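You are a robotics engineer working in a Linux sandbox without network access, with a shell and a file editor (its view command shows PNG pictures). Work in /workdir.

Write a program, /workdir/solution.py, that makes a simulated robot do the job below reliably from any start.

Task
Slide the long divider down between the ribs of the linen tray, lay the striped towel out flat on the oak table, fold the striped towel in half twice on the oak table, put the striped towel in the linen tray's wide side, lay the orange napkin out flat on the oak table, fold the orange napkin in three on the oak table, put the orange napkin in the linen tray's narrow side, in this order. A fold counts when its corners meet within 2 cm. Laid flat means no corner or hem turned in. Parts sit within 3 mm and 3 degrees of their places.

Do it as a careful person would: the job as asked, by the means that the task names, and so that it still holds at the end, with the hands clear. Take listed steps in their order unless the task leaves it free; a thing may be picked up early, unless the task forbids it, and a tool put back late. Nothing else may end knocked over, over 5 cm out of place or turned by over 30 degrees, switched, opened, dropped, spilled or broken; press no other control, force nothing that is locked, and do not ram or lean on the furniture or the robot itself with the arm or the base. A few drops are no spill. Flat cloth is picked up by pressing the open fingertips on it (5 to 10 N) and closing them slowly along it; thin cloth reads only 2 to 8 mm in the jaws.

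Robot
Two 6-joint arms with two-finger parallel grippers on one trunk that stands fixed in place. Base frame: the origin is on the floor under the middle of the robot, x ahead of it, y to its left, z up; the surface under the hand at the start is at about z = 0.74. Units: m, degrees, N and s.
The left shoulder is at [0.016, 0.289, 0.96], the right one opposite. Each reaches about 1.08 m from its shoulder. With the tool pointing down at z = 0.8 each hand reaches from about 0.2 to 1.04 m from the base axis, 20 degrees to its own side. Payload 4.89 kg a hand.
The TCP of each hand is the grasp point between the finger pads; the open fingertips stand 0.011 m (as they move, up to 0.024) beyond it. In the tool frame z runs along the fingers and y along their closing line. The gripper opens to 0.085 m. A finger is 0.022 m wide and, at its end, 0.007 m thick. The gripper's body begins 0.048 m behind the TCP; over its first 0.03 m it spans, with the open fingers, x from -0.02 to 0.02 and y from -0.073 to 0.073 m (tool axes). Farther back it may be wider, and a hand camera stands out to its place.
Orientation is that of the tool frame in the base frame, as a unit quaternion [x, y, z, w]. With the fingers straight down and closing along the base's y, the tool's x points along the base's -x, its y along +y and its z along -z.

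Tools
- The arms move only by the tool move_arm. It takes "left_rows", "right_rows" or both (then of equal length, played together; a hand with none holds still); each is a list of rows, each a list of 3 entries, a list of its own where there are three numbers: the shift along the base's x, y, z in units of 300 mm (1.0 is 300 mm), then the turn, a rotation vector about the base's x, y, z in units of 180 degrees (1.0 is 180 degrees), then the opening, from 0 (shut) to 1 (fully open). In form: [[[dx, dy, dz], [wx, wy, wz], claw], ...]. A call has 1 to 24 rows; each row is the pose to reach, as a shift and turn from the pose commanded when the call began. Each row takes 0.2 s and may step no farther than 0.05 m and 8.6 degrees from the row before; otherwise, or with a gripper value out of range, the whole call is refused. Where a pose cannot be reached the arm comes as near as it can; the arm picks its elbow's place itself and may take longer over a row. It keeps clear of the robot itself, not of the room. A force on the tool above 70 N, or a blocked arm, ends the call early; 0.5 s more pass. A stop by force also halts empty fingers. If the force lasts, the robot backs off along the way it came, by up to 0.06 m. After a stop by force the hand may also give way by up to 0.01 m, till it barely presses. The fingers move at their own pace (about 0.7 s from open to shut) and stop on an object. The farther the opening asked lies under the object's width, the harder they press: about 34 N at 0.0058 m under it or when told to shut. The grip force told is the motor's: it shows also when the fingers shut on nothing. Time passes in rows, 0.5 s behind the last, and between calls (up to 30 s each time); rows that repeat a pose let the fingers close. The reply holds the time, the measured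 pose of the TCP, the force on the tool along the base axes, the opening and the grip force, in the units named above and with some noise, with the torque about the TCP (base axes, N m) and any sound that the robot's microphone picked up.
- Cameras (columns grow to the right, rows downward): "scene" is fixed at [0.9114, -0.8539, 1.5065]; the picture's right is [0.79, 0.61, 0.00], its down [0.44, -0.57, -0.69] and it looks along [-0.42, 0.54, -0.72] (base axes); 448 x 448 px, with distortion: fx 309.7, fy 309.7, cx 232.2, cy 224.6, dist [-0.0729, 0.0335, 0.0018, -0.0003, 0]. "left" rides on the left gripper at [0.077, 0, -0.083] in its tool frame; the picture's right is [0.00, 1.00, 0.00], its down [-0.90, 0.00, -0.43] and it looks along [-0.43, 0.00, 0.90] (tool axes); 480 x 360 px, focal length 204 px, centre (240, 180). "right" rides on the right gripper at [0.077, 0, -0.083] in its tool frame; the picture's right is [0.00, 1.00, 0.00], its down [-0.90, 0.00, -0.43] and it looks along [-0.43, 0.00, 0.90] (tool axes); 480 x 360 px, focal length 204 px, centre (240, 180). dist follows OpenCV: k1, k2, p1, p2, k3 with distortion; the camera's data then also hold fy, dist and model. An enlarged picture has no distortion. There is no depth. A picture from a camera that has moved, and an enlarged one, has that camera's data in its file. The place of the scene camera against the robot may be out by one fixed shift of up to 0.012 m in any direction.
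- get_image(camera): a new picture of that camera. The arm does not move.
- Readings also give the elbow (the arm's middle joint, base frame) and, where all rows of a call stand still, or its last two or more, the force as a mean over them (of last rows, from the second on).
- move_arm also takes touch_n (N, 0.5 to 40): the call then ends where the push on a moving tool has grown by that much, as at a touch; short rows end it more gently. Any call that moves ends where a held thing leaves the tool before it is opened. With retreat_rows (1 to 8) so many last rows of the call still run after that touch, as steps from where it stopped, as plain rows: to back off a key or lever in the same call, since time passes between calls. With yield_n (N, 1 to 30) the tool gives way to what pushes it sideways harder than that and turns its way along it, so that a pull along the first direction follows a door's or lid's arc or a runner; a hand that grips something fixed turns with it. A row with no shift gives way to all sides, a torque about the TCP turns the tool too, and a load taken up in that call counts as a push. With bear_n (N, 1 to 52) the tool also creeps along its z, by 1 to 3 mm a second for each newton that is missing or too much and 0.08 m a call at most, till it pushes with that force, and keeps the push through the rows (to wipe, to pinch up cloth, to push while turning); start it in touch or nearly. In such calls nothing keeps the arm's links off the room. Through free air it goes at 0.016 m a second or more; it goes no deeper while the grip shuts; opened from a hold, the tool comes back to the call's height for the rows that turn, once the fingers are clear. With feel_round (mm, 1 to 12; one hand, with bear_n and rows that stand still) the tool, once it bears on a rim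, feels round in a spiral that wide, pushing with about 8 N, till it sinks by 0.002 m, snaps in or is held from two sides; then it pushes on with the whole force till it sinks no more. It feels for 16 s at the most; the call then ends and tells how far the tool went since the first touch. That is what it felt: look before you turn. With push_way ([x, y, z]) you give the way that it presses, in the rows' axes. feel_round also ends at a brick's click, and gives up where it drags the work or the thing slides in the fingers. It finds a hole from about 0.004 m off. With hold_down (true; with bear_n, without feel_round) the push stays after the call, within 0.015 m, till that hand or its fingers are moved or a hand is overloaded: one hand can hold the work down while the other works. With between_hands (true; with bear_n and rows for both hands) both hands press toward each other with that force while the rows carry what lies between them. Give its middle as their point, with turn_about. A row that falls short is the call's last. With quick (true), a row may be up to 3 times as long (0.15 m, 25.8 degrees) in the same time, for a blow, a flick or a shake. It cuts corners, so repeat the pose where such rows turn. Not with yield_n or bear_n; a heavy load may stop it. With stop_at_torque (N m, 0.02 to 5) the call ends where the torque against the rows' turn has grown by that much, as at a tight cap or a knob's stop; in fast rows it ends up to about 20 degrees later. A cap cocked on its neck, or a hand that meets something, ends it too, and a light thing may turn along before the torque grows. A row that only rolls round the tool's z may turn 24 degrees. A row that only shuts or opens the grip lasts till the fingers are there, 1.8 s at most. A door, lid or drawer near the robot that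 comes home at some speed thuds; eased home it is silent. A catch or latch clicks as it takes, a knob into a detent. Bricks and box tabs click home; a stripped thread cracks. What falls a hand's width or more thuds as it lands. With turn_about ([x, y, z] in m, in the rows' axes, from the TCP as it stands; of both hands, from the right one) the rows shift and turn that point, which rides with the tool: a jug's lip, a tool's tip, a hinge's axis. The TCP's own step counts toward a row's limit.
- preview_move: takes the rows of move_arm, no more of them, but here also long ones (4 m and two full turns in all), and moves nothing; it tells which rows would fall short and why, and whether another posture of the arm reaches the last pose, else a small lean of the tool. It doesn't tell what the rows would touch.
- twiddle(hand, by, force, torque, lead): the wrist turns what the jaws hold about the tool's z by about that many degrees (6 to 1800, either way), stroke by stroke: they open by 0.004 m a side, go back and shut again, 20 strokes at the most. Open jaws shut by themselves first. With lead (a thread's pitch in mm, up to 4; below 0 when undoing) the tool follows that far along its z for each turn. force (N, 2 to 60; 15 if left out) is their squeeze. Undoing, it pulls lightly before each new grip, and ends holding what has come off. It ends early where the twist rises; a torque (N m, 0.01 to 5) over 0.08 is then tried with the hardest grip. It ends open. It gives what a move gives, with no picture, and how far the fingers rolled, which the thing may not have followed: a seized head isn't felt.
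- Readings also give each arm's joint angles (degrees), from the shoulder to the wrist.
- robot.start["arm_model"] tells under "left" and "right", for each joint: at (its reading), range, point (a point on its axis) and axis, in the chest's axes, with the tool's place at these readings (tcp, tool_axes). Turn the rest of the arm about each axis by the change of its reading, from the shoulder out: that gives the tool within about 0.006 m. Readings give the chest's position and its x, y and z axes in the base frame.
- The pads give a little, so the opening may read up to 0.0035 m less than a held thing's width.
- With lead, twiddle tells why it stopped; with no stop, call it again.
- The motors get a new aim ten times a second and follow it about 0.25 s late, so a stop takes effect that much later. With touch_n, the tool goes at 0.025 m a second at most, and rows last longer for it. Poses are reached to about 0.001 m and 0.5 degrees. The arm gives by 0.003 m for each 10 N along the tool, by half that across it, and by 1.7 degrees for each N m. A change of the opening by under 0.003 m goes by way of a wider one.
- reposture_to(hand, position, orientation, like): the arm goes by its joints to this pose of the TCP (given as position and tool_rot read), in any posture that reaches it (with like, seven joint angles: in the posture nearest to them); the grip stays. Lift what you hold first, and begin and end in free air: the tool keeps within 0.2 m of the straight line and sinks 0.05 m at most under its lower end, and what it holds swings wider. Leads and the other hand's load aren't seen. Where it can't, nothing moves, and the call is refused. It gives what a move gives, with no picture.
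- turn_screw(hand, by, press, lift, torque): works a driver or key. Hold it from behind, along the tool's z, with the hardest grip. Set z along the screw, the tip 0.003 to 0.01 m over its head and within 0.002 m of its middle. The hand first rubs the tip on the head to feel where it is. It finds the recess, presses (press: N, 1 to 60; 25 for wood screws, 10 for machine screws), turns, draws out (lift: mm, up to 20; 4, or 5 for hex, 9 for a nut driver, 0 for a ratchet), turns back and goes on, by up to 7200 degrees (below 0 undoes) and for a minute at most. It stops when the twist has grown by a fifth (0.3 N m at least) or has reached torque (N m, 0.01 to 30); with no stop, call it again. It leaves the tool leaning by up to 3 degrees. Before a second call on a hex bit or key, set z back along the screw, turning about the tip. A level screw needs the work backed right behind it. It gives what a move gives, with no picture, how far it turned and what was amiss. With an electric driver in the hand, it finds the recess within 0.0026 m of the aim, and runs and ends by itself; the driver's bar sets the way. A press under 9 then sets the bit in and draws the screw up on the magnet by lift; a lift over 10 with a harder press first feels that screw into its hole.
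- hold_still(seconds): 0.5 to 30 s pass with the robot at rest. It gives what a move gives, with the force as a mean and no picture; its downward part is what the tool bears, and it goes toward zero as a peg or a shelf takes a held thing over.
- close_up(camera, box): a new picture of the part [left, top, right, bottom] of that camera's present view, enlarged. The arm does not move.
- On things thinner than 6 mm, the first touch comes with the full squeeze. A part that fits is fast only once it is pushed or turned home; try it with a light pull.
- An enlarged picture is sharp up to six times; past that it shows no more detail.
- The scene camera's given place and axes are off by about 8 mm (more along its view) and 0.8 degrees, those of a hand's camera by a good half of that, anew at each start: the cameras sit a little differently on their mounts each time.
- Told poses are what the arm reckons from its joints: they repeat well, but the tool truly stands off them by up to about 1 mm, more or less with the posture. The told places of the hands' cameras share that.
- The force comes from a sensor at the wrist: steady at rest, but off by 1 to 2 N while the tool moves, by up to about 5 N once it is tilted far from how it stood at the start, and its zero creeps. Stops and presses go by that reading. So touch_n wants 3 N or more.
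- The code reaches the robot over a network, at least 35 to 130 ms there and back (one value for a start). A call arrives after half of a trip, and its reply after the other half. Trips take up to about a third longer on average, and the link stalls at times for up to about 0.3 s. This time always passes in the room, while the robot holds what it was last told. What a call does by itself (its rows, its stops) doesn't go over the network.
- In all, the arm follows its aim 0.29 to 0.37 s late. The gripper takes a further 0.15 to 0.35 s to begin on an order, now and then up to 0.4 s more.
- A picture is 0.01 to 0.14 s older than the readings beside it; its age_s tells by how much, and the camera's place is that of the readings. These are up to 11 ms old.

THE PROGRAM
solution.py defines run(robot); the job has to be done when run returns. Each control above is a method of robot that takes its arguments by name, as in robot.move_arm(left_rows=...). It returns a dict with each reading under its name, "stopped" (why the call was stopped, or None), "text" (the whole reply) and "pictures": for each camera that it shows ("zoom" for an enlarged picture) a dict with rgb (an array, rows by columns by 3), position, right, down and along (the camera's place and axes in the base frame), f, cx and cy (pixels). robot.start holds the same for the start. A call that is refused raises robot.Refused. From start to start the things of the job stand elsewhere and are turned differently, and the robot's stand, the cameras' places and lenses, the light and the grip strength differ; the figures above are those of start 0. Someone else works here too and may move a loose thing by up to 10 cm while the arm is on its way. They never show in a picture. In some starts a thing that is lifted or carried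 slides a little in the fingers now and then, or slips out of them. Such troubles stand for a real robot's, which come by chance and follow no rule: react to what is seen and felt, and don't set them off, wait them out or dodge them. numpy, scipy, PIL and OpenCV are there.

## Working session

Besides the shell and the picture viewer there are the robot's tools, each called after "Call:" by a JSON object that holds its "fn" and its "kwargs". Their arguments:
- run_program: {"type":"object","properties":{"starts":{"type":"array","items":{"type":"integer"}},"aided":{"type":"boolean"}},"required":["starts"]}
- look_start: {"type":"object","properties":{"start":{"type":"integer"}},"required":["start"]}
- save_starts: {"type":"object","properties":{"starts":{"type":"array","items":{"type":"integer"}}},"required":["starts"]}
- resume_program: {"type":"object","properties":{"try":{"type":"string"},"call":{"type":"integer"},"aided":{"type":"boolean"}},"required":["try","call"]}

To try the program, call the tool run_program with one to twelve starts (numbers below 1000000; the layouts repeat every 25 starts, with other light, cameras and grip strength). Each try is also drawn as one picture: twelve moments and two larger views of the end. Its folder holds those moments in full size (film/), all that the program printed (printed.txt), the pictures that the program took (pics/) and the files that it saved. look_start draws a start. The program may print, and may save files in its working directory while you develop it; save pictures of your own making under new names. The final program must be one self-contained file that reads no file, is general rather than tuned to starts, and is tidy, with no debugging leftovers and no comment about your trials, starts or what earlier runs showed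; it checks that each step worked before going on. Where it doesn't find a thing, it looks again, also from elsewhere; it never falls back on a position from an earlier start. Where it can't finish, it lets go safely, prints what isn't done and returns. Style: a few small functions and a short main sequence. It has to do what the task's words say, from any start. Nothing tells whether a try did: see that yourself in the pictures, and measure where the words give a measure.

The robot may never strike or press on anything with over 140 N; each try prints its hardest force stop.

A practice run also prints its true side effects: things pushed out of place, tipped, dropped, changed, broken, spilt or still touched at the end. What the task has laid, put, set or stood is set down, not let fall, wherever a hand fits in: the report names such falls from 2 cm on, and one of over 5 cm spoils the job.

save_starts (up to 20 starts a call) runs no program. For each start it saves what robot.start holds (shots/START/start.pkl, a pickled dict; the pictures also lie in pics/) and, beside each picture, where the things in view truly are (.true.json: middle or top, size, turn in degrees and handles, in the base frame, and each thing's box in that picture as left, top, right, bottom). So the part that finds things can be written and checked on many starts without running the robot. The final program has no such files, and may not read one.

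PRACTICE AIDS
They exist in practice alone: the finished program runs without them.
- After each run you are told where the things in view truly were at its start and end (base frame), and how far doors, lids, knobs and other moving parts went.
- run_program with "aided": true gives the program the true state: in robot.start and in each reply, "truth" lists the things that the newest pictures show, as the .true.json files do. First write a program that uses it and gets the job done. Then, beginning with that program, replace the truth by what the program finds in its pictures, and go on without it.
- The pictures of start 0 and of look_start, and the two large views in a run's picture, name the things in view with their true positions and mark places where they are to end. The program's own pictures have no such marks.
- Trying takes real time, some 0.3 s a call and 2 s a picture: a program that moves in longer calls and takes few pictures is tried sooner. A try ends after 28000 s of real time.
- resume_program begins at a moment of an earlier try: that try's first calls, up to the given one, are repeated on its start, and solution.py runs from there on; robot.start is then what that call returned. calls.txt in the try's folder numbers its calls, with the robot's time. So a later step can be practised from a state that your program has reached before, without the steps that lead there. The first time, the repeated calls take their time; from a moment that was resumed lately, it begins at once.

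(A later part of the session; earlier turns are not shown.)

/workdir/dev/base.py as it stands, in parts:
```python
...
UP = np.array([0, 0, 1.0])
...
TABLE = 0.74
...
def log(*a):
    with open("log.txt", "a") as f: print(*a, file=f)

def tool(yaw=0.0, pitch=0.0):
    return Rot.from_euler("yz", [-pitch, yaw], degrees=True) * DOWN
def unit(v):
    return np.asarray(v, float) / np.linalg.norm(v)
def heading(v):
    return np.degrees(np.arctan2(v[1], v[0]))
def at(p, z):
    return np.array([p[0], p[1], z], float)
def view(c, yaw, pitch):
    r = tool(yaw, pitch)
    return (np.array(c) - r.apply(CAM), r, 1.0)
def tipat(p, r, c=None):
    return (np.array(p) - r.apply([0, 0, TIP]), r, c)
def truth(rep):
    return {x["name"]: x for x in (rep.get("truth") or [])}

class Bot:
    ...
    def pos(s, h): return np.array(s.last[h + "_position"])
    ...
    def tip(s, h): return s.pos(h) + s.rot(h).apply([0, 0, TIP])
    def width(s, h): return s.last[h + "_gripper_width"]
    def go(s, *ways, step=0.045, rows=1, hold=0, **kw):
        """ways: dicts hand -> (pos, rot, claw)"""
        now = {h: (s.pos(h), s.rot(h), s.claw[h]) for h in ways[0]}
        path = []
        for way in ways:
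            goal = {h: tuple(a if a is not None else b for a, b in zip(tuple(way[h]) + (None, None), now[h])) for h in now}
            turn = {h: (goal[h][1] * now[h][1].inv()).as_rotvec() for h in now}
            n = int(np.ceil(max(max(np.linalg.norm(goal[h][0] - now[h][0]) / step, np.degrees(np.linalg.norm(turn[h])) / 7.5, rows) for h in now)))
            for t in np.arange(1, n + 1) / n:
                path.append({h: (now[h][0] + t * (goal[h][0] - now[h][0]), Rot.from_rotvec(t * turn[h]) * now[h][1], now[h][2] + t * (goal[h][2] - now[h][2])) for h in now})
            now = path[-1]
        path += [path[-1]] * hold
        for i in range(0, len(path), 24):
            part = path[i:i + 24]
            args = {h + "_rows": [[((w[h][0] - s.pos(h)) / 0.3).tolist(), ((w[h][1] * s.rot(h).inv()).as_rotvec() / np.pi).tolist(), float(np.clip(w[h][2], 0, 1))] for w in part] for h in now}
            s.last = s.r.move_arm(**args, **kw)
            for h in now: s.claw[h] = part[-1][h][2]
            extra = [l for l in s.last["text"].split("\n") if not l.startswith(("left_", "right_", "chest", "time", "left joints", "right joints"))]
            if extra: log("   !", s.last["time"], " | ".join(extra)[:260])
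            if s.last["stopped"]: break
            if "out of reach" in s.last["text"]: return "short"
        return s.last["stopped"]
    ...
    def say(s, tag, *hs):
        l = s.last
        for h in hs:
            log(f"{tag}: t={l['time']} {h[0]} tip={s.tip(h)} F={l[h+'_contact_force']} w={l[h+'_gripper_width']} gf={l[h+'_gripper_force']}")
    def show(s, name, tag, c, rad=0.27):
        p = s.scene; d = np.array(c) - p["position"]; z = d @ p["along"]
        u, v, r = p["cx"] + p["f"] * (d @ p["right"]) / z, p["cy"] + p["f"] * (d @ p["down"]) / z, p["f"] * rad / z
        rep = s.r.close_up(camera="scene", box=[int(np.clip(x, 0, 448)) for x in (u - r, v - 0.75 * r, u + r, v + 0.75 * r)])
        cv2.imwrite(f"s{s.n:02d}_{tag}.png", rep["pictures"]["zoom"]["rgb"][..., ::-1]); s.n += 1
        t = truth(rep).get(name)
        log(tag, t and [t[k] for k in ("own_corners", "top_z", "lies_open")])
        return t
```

View /tmp/m.png

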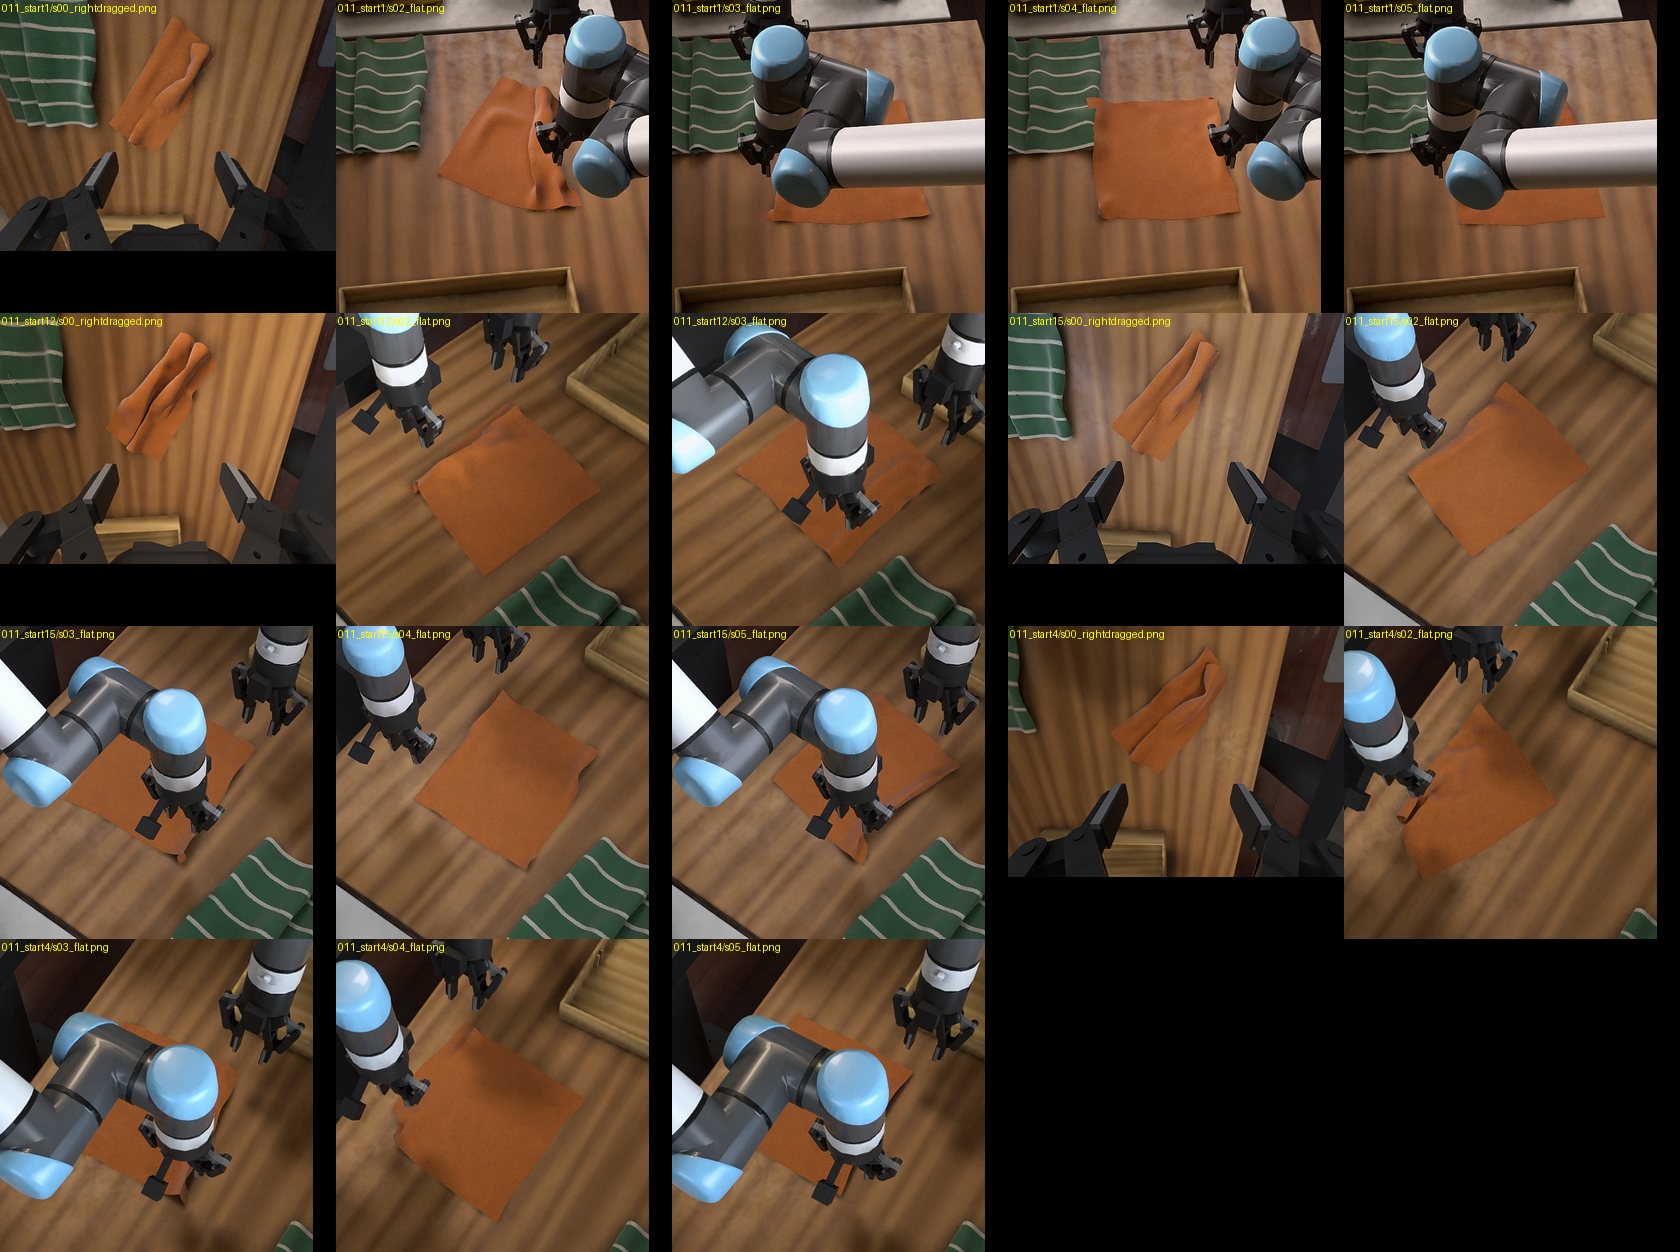

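View /tmp/m2.png

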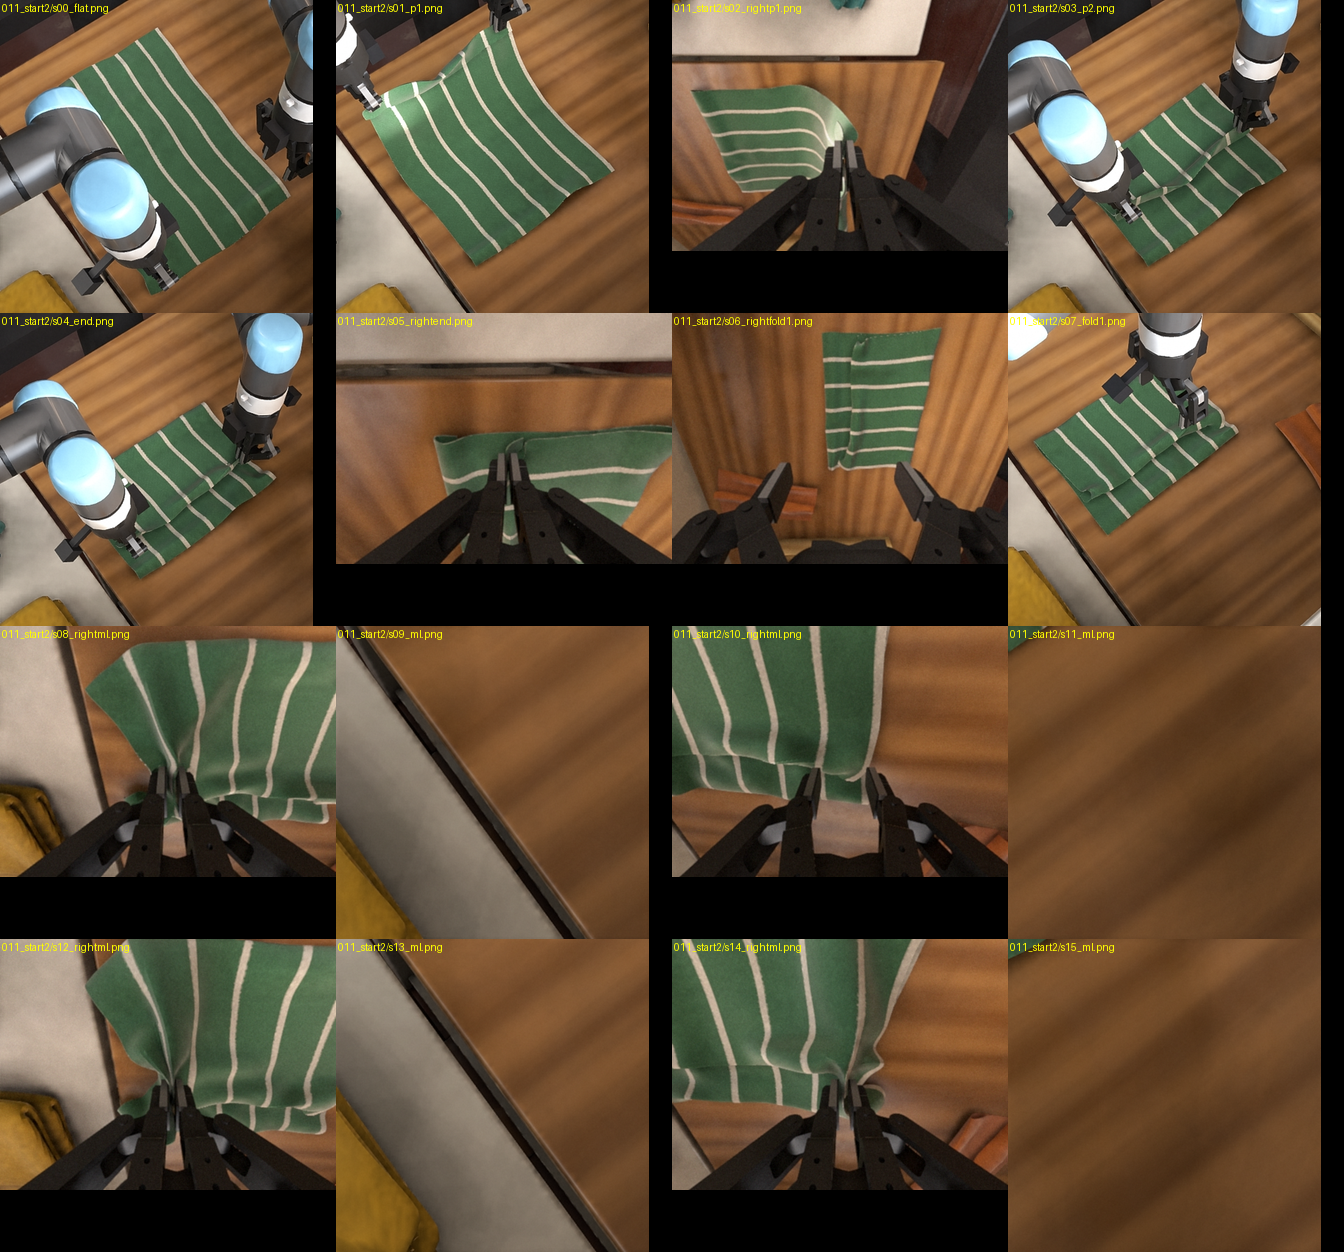

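View /workdir/start0/pics/000_scene.png

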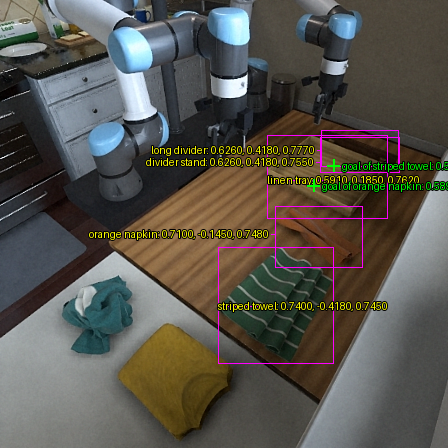

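```bash
cd /workdir && grep -h "'name'" runs/011_start2/log.txt runs/011_start1/log.txt | cut -c1-900; grep -h "ML" runs/011_start*/log.txt | cut -c1-120 | head -40; python3 - <<'E'
import pickle
for s in range(25):
    d=pickle.load(open(f'shots/{s}/start.pkl','rb'))
    import json,glob
    T={}
    for f in glob.glob(f'shots/{s}/**/*.true.json',recursive=True):
        j=json.load(open(f)); j=j if isinstance(j,list) else j.get('things',j)
        for x in j: T[x['name']]=x
    g=lambda n,k='centre': T.get(n,{}).get(k)
    print(s,g('oak table') or g('oak table','top'),g('linen tray'),g('striped towel'),g('orange napkin'))
E
```

```text
{'name': 'striped towel', 'centre': [0.572, -0.2, 0.743], 'corners': [[0.47, -0.054, 0.741], [0.466, -0.35, 0.756], [0.681, -0.345, 0.741], [0.676, -0.054, 0.742]], 'top_z': 0.763, 'own_corners': [[0.658, -0.054, 0.741], [0.664, -0.345, 0.741], [0.596, -0.342, 0.743], [0.653, -0.071, 0.743]], 'lies_open': 0.5}
{'name': 'orange napkin', 'centre': [0.582, -0.169, 0.746], 'corners': [[0.505, -0.043, 0.741], [0.545, -0.295, 0.75], [0.656, -0.294, 0.747], [0.627, -0.042, 0.741]], 'top_z': 0.763, 'own_corners': [[0.626, -0.301, 0.741], [0.606, -0.059, 0.741], [0.54, -0.041, 0.741], [0.567, -0.306, 0.75]], 'lies_open': 0.43}
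ML {'gap': 0.04, 'force': 20.0} -0.004 0.0015 [0.741 0.741]
ML {'gap': 0.04, 'force': 10.0} 0.011 0.0019 [0.76  0.743]
ML {'gap': 0.04, 'force': 10.0} 0.011 0.0015 [0.783 0.741]
ML {'gap': 0.06, 'force': 10.0} 0.011 0.0028 [0.78  0.745]
ML {'gap': 0.04, 'force': 10.0} 0.011 0.0021 [0.753 0.746]
ML {'gap': 0.04, 'force': 20.0} 0.011 0.0024 [0.744 0.749]
ML {'gap': 0.04, 'force': 5.0} 0.011 0.0024 [0.754 0.747]
ML {'gap': 0.04, 'force': 20.0} -0.004 0.0399 [0.751 0.745]
ML {'gap': 0.04, 'force': 20.0} 0.011 0.002 [0.783 0.741]
ML {'gap': 0.04, 'force': 20.0} 0.011 0.004 [0.77  0.743]
ML {'gap': 0.06, 'force': 20.0} -0.004 0.002 [0.823 0.741]
ML {'gap': 0.06, 'force': 10.0} -0.004 0.0036 [0.789 0.762]
ML {'gap': 0.06, 'force': 5.0} 0.011 0.0084 [0.744 0.784]
ML {'gap': 0.04, 'force': 10.0} -0.004 0.0399 [0.741 0.744]
ML {'gap': 0.06, 'force': 5.0} 0.011 0.0046 [0.74  0.814]
ML {'gap': 0.04, 'force': 5.0} 0.011 0.008 [0.741 0.766]
ML {'gap': 0.04, 'force': 10.0} 0.011 0.0399 [0.75  0.741]
ML {'gap': 0.06, 'force': 20.0} 0.011 0.006 [0.773 0.741]
ML {'gap': 0.04, 'force': 20.0} 0.011 0.0399 [0.751 0.741]
ML {'gap': 0.04, 'force': 20.0} 0.011 0.0069 [0.755 0.741]
ML {'gap': 0.06, 'force': 10.0} 0.011 0.0031 [0.741 0.753]
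ML {'gap': 0.06, 'force': 20.0} 0.011 0.0056 [0.741 0.774]
ML {'gap': 0.04, 'force': 5.0} 0.011 0.0028 [0.741 0.758]
ML {'gap': 0.04, 'force': 10.0} 0.011 0.0028 [0.741 0.788]
ML {'gap': 0.04, 'force': 5.0} -0.004 0.0032 [0.741 0.742]
ML {'gap': 0.06, 'force': 20.0} 0.011 0.002 [0.741 0.747]
ML {'gap': 0.06, 'force': 20.0} -0.004 0.0048 [0.78  0.743]
ML {'gap': 0.04, 'force': 5.0} 0.011 0.0028 [0.755 0.741]
ML {'gap': 0.06, 'force': 20.0} 0.011 0.0027 [0.744 0.749]
ML {'gap': 0.06, 'force': 10.0} 0.011 0.0027 [0.741 0.75 ]
ML {'gap': 0.06, 'force': 10.0} 0.011 0.0036 [0.755 0.762]
ML {'gap': 0.06, 'force': 20.0} 0.011 0.012 [0.741 0.743]
ML {'gap': 0.04, 'force': 10.0} -0.004 0.0025 [0.744 0.757]
ML {'gap': 0.04, 'force': 10.0} -0.004 0.0028 [0.741 0.783]
ML {'gap': 0.06, 'force': 10.0} -0.004 0.0025 [0.743 0.783]
ML {'gap': 0.04, 'force': 20.0} -0.004 0.0039 [0.741 0.765]
ML {'gap': 0.06, 'force': 5.0} 0.011 0.0043 [0.775 0.741]
ML {'gap': 0.06, 'force': 10.0} 0.011 0.0605 [0.758 0.741]
ML {'gap': 0.04, 'force': 5.0} -0.004 0.0053 [0.776 0.741]
ML {'gap': 0.06, 'force': 10.0} 0.011 0.06 [0.76  0.741]
0 [0.58, 0.02, 0.74] [0.591, 0.185, 0.762] [0.74, -0.418, 0.745] [0.71, -0.145, 0.748]
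1 [0.63, 0.07, 0.74] [0.653, 0.242, 0.762] [0.779, -0.384, 0.745] [0.841, -0.095, 0.744]
2 [0.63, 0.22, 0.74] [0.662, 0.382, 0.762] [0.83, -0.22, 0.745] [0.849, 0.046, 0.744]
3 [0.63, 0.12, 0.74] [0.657, 0.279, 0.762] [0.84, -0.324, 0.745] [0.801, -0.022, 0.744]
4 [0.73, 0.07, 0.74] [0.746, 0.24, 0.762] [0.93, -0.379, 0.745] [0.899, -0.093, 0.744]
5 [0.58, 0.12, 0.74] [0.619, 0.294, 0.762] [0.739, -0.323, 0.745] [0.796, -0.032, 0.744]
6 [0.68, 0.17, 0.74] [0.73, 0.33, 0.762] [0.824, -0.284, 0.745] [0.839, -0.003, 0.744]
7 [0.68, 0.07, 0.74] [0.711, 0.226, 0.762] [0.834, -0.368, 0.745] [0.842, -0.115, 0.744]
8 [0.63, 0.07, 0.74] [0.687, 0.227, 0.762] [0.834, -0.377, 0.745] [0.799, -0.108, 0.744]
9 [0.68, 0.22, 0.74] [0.712, 0.38, 0.762] [0.886, -0.227, 0.745] [0.83, 0.066, 0.747]
10 [0.58, 0.07, 0.74] [0.605, 0.229, 0.762] [0.77, -0.379, 0.745] [0.71, -0.126, 0.744]
11 [0.58, 0.17, 0.74] [0.593, 0.337, 0.762] [0.777, -0.282, 0.745] [0.724, -0.026, 0.744]
12 [0.63, 0.12, 0.74] [0.663, 0.286, 0.762] [0.83, -0.32, 0.745] [0.867, -0.045, 0.747]
13 [0.63, 0.02, 0.74] [0.689, 0.194, 0.762] [0.827, -0.424, 0.745] [0.853, -0.177, 0.744]
14 [0.68, 0.12, 0.74] [0.704, 0.284, 0.762] [0.879, -0.327, 0.745] [0.869, -0.046, 0.744]
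15 [0.68, 0.12, 0.74] [0.715, 0.288, 0.762] [0.849, -0.331, 0.745] [0.835, -0.08, 0.744]
16 [0.58, 0.07, 0.74] [0.608, 0.237, 0.762] [0.69, -0.384, 0.745] [0.72, -0.139, 0.744]
17 [0.63, 0.02, 0.74] [0.67, 0.183, 0.762] [0.834, -0.421, 0.745] [0.839, -0.152, 0.744]
18 [0.63, 0.12, 0.74] [0.676, 0.291, 0.762] [0.85, -0.319, 0.745] [0.82, -0.038, 0.744]
19 [0.58, 0.12, 0.74] [0.596, 0.283, 0.762] [0.75, -0.327, 0.745] [0.749, -0.049, 0.744]
20 [0.58, 0.12, 0.74] [0.618, 0.273, 0.762] [0.739, -0.319, 0.745] [0.756, -0.055, 0.744]
21 [0.63, 0.07, 0.74] [0.677, 0.227, 0.762] [0.74, -0.377, 0.745] [0.81, -0.075, 0.748]
22 [0.58, 0.12, 0.74] [0.605, 0.287, 0.762] [0.717, -0.331, 0.745] [0.76, -0.059, 0.744]
23 [0.58, 0.17, 0.74] [0.633, 0.339, 0.762] [0.736, -0.271, 0.745] [0.793, -0.007, 0.744]
24 [0.58, 0.07, 0.74] [0.629, 0.242, 0.762] [0.743, -0.378, 0.746] [0.79, -0.083, 0.744]
```

```bash
cd /workdir && cat > dev/cloth2.py <<'E'
X = np.array([1.0, 0, 0]); Y = np.array([0, 1.0, 0])
TOWEL, NAPKIN = "striped towel", "orange napkin"
def snap(b, h, tag=""):
    rep = b.r.get_image(camera=h); p = rep["pictures"][h]
    cv2.imwrite(f"s{b.n:02d}_{h[0]}{tag}.png", p["rgb"][..., ::-1])
    pickle.dump(dict(pic=p, truth=rep.get("truth"), state={k: v for k, v in b.last.items() if k.startswith(h)}), open(f"s{b.n:02d}_{h[0]}{tag}.pkl", "wb")); b.n += 1
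    return p
def Rz(a): return Rot.from_euler("z", a, degrees=True)
def way(a): return Rz(a).apply(X)
def flat(v): return unit(at(v, 0))
def press(b, hs, force):
    for k in range(5):
        b.go({h: (None,) for h in hs}, rows=2, bear_n=force)
        if all(b.last[h + "_contact_force"][2] > force * 0.72 for h in hs): break
def pair(p, q, lean=(12, 8)):
    if (p - q) @ way(72) < 0: p, q = q, p
    v = flat(p - q)
    return {"left": (at(p, TABLE), tool(heading(-v), lean[0])), "right": (at(q, TABLE), tool(heading(v), lean[1]))}
def above(g, z, claw=None, shift=0):
    return {h: tipat(at(p + shift, TABLE + z), r, claw) for h, (p, r) in g.items()}
def pinch(b, g, gap=0.04, force=9.5, tries=3, steps=2, lift=0.02, look=False):
    b.go(above(g, 0.12, gap / 0.085))
    for attempt in range(tries):
        b.go(above(g, 0.03, gap / 0.085), above(g, 0.009))
        press(b, g, force); b.say("bear", *g)
        if look:
            for h in g: snap(b, h, "bear")
        for k in range(3):
            if not b.go({h: (None, None, 0.0) for h in g}, rows=steps, bear_n=force): break
        b.go({h: (b.pos(h) + UP * lift,) for h in g}, step=0.012); b.say("up", *g)
        g = {h: (p - 0.005 * flat(r.apply(X)), r) for h, (p, r) in g.items() if not 0.0012 <= b.width(h) < 0.03}
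        if not g: return True
        b.go({h: (None, None, gap / 0.085) for h in g})
    raise RuntimeError("no grip")
def carry(b, *ways, **kw):
    for w in ways if kw.pop("each", 0) else [None]:
        stop = b.go(*(ways if w is None else [w]), **kw)
        if stop and stop != "short": b.go(ways[-1] if w is None else w, **kw)
def frame(g):
    """pose(mid point, height, line heading, extra span) for two holding hands"""
    mid = np.mean([p for p, r in g.values()], 0); line0 = heading(g["left"][0] - g["right"][0])
    def pose(c, z, line=None, more=0.0):
        T = Rz(0 if line is None else line - line0)
        return {h: tipat(at(c + T.apply(p - mid + unit(p - mid) * more / 2), TABLE + z), T * r) for h, (p, r) in g.items()}
    return mid, pose
def release(b, hs, gap=0.03, shift=0):
    b.go({h: (None, None, gap / 0.085) for h in hs})
    b.go({h: (b.pos(h) + UP * 0.03 + shift,) for h in hs}, {h: (b.pos(h) + UP * 0.11 + shift,) for h in hs}, step=0.03)
def slide(b, g, move, force=4, claw=0.0):
    b.go(above(g, 0.1, claw), above(g, 0.03), above(g, 0.009))
    press(b, g, force)
    b.go({h: (b.pos(h) + (move[h] if isinstance(move, dict) else move),) for h in g}, step=0.015, bear_n=force); b.say("slid", *g)
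    b.go({h: (b.pos(h) + UP * 0.1,) for h in g})
def T(b, name): return truth(b.last)[name]
def own(b, name): return np.array(T(b, name)["own_corners"])
def outline(b, name): return np.array(T(b, name)["corners"])
def side(c, u):
    """the two corners of the side of quadrilateral c that faces u, and their neighbours behind"""
    i = max(range(4), key=lambda i: flat((c[i] + c[i - 1]) - (c[i - 2] + c[i - 3])) @ u)
    return c[i], c[i - 1], c[i - 3], c[i - 2]
def inset(c, u, s, e, **kw):
    p, q, P, Q = side(c, u); v = flat(p - q)
    return pair(p + flat(P - p) * s - v * e, q + flat(Q - q) * s + v * e, **kw)
def report(b, name, tag):
    t = T(b, name); c = own(b, name)
    log("##", tag, "t", b.last["time"], "open", t["lies_open"], "top", t["top_z"], "sides", np.linalg.norm(c - np.roll(c, 1, 0), axis=1).round(3))
    log("    own", c.tolist(), "outline", t["corners"])
    return t["lies_open"]
def top_view(b, name, tag, line=90):
    c = outline(b, name).mean(0); v = way(line); l = c + way(max(line, 70)) * 0.4; l[0] = max(l[0], 0.4)
    b.go({"left": tipat(at(l, 0.95), tool(line - 180, 10)), "right": view(at(np.maximum(c - v * 0.04, [0.40, -9, 0]), 1.1), line, -5)})
    snap(b, "right", tag)
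    return report(b, name, tag)
E
cat > dev/e8.py <<'E'
VAR = {0.662: dict(v=1, stag=0.010, lean=15, l1=118, f=4),   #2
       0.657: dict(v=1, stag=0.014, lean=20, l1=28, f=6),  #3
       0.619: dict(v=2, stag=0.014, lean=15, l1=118, f=4),  #5
       0.73: dict(v=2, stag=0.010, lean=22, l1=28, f=6),   #6
       0.704: dict(v=3, stag=0.018, lean=15, l1=118, f=4),   #14
       0.712: dict(v=3, stag=0.014, lean=25, l1=28, f=3),  #9
       0.593: dict(nap=1, at=0.03, f=4),  #11
       0.633: dict(nap=1, at=0.07, f=6),  #23
       0.653: dict(nap=1, at=0.13, f=4),  #1
       0.746: dict(nap=1, at=0.03, f=6),  #4
       0.663: dict(nap=1, at=0.07, f=4),  #12
       0.715: dict(nap=1, at=0.13, f=3)}  #15
def untuck(b, V, N, u, h):
    g = inset(outline(b, N), u, 0.045, 0.02); pinch(b, g); mid, pose = frame(g)
    carry(b, pose(mid - u * h * 0.4, h), pose(mid + u * 0.0, 0.11), pose(mid - u * 0.09, 0.015), step=0.03)
    release(b, g); report(b, N, "untucked")
    slide(b, inset(outline(b, N), u, 0.015, 0.03), u * 0.14, V["f"])
def halve(b, N, g, half, start, line, look=False):
    pinch(b, g, look=look); mid, pose = frame(g)
    u = way(line - 90) * start[1]; p = start[0]
    carry(b, pose(mid, half * 0.6), pose(mid, half + 0.03), pose(p - u * 0.03, half + 0.02, line), step=0.03, hold=3)
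    b.say("hang", *g); report(b, N, "hang"); b.show(N, "hang", at(p, 0.85))
    carry(b, pose(p + u * half * 0.75, half * 0.45, line), pose(p + u * (half + 0.01), 0.008, line), step=0.02)
    report(b, N, "laid"); release(b, g, shift=u * 0.02)
    return u
def towel(b, V, tab, tray):
    N = TOWEL
    p, q, _, _ = side(outline(b, N), -X); m = (p + q) / 2
    pinch(b, {"right": (m + 0.045 * X, tool(90))}, 0.06, steps=3)
    x0 = max(tab[0] - 0.3, 0.36) + (0.08 if V["v"] == 3 else 0)
    carry(b, {"right": tipat([x0, m[1] + 0.02, 0.76], tool(90))}, step=0.04); release(b, ["right"], 0.05)
    top_view(b, N, "dragged"); ctr = np.array([0.55, m[1] + 0.02, 0])
    if V["v"] == 1: slide(b, inset(outline(b, N), X, 0.014, 0.03), X * 0.2, V["f"])
    if V["v"] == 2:
        g = inset(outline(b, N), X, 0.031, 0.022); pinch(b, g); mid, pose = frame(g); top = at([0.33, ctr[1]], 0)
        carry(b, pose((mid + top) / 2, 0.28), pose(top, 0.41, 90), step=0.035, hold=3)
        carry(b, pose(top + X * 0.34, 0.05, 90), pose(top + X * 0.36, 0.03, 90), pose(top + X * 0.33, 0.01, 90), step=0.03)
        release(b, g); top_view(b, N, "laid")
        slide(b, inset(outline(b, N), X, 0.014, 0.03), X * 0.1, V["f"])
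    if V["v"] == 3: untuck(b, V, N, -X, 0.33)
    for k in range(3):
        if top_view(b, N, "flat") > 0.97: break
        if k == 0: slide(b, inset(outline(b, N), -X, 0.014, 0.03), -X * 0.06, V["f"])
        if k == 1: slide(b, inset(outline(b, N), X, 0.014, 0.03), X * 0.1, V["f"]); top_view(b, N, "flat"); untuck(b, V, N, -X, 0.14)
    c = own(b, N); p, q = (c[0] + c[3]) / 2, (c[1] + c[2]) / 2; v = flat(p - q); l1 = V["l1"]
    u0 = way(heading(v) - 90); off = -u0 * V["stag"] / 2
    work = np.array([max(0.48, tab[0] - 0.19), tab[1] - 0.3, 0])
    u = halve(b, N, pair(p - v * 0.02 + off, q + v * 0.02 + off), 0.2, (work - way(l1 - 90) * 0.11, 1), l1)
    top_view(b, N, "fold1", l1); c = own(b, N); log("ERR1", [((c[i] - c[j]) @ u, (c[i] - c[j]) @ way(l1)) for i, j in ((3, 0), (2, 1))])
    p, q, _, _ = side(outline(b, N), u); free = (c[2] + c[3]) / 2
    g = pair(free + u * 0.015, (p + q) / 2 - u * 0.022, (V["lean"], V["lean"]))
    u = halve(b, N, g, 0.127, (work - X * 0.06, 1), 90, look=True)
    top_view(b, N, "fold2"); c = own(b, N); log("ERR2", (c - c.mean(0)).round(3).tolist())
    p, q, _, _ = side(outline(b, N), u); r = tool(heading(p - q) % 180 - 180)
    b.go({"right": tipat([0.45, -0.6, 1.0], tool(90))})
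    pinch(b, {"left": ((p + q) / 2 - u * 0.022, r)}, 0.06, look=True)
    goal = tray + Y * 0.071
    carry(b, {"left": tipat(at(b.tip("left"), 0.97), r)}, {"left": tipat(at(goal - Y * 0.07, 0.97), tool(0))}, step=0.03, hold=3); b.show(N, "carry", at(goal, 0.85)); report(b, N, "carry")
    carry(b, {"left": tipat(at(goal - Y * 0.07, 0.89), tool(0))}, {"left": tipat(at(goal + Y * 0.03, 0.81), tool(0))}, {"left": tipat(at(goal + Y * 0.055, 0.758), tool(0))}, step=0.02)
    release(b, ["left"]); b.go({"left": view(at(goal, 1.08), 0, -5)}); snap(b, "left", "tray"); report(b, N, "tray")
    c = own(b, N); log("ERR3", (c - c.mean(0)).round(3).tolist())
def napkin(b, V, tab, tray):
    N = NAPKIN; L = 0.265
    c = own(b, N); d = flat(c[2] - c[3]); p, q, _, _ = side(outline(b, N), -X); m = (p + q) / 2 + d * 0.035
    pinch(b, {"right": (m, tool(heading(d)))}, 0.075, steps=3)
    end = np.array([max(0.37, tab[0] - 0.3), tab[1] - 0.42, 0.76])
    carry(b, {"right": tipat(end + way(35) * 0.25, tool(20))}, {"right": tipat(end, tool(35))}, step=0.04); release(b, ["right"], 0.06)
    top_view(b, N, "dragged", 35)
    c = own(b, N); u = way(heading(c[2] - c[3]) + 90)
    slide(b, inset(outline(b, N), u, 0.012, 0.03), way(120) * 0.2, V["f"])
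    for k in range(4):
        if top_view(b, N, "flat", 35) > 0.97: break
        if k == 0: untuck(b, V, N, way(-60), 0.2)
        if k == 1: slide(b, inset(outline(b, N), way(120), 0.014, 0.03), way(120) * 0.08, V["f"])
        if k == 2: untuck(b, V, N, way(-60), 0.14)
    u = way(120); p, q, P, Q = side(own(b, N), u); v = flat(p - q); u = flat(p + q - P - Q)
    g = pair(P + (p - P) / 3 - v * 0.02, Q + (q - Q) / 3 + v * 0.02); pinch(b, g); mid, pose = frame(g); R = L / 3
    carry(b, pose(mid + u * R * 0.4, 0.05), pose(mid + u * R, R - 0.02), pose(mid + u * (R * 1.5), 0.045), pose(mid + u * (2 * R - 0.02), 0.01), step=0.015)
    b.show(N, "z", mid, 0.2); release(b, g, shift=u * 0.02); top_view(b, N, "z", 35)
    p, q, P, Q = side(outline(b, N), way(210)); d = flat(P + Q - p - q); s = V["at"]; r = tool(heading(d))
    b.go({"right": tipat([0.4, -0.65, 1.0], tool(60))})
    pinch(b, {"left": ((P + Q) / 2 - d * s, r)}, 0.085, steps=4, look=True, force=6)
    goal = tray - Y * 0.101; H = L - s; e = goal + X * (L / 2 - s)
    carry(b, {"left": tipat(at(b.tip("left") - d * H * 0.5, 0.8 + H), r)}, {"left": tipat(at(e - X * (H + 0.015 if s < 0.1 else 0), 0.8 + H), tool(0))}, step=0.03, hold=3); b.show(N, "carry", at(goal, 0.87)); report(b, N, "carry")
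    carry(b, {"left": tipat(at(b.tip("left"), 0.75 + H), tool(0))}, {"left": tipat(at(e, 0.755), tool(0))}, step=0.02)
    press(b, ["left"], 3); b.go({"left": (None, None, 0.9)}, rows=3, bear_n=3); b.go({"left": (b.pos("left") + UP * 0.1,)})
    b.go({"left": view(at(goal, 1.08), 0, -5)}); snap(b, "left", "tray"); report(b, N, "tray")
def run(robot):
    b = Bot(robot); t = truth(robot.start)
    V = VAR[t["linen tray"]["centre"][0]]; log(V)
    try: (napkin if V.get("nap") else towel)(b, V, np.array(t["oak table"].get("centre") or t["oak table"]["top"]), np.array(t["linen tray"]["centre"]))
    except Exception as e:
        import traceback; log(traceback.format_exc()); print(repr(e))
E
python3 - <<'E'
import re
s=open('/workdir/dev/base.py').read()
s=s.replace('"left joints", "right joints"))]','"left joints", "right joints")) and "stops so far" not in l]')
s=s.replace('''        t = truth(rep).get(name)
        log(tag, t and [t[k] for k in ("own_corners", "top_z", "lies_open")])
        return t
''','')
s=s.replace('''def truth(rep):
    return {x["name"]: x for x in (rep.get("truth") or [])}''','''KNOWN = {}
def truth(rep):
    KNOWN.update({x["name"]: x for x in (rep.get("truth") or [])})
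    return KNOWN''')
open('/workdir/dev/base.py','w').write(s)
import json,glob
f=glob.glob('/workdir/shots/1/**/*scene*.true.json',recursive=True)[0]
j=json.load(open(f)); print([x for x in (j if isinstance(j,list) else j['things']) if x['name']=='oak table'])
E
cat dev/base.py dev/cloth2.py dev/e8.py > solution.py && python3 -c "import solution"
```

```text
[{'name': 'oak table', 'top': [0.63, 0.07, 0.74], 'size': [1.2, 0.78], 'yaw': -90.0}]
```

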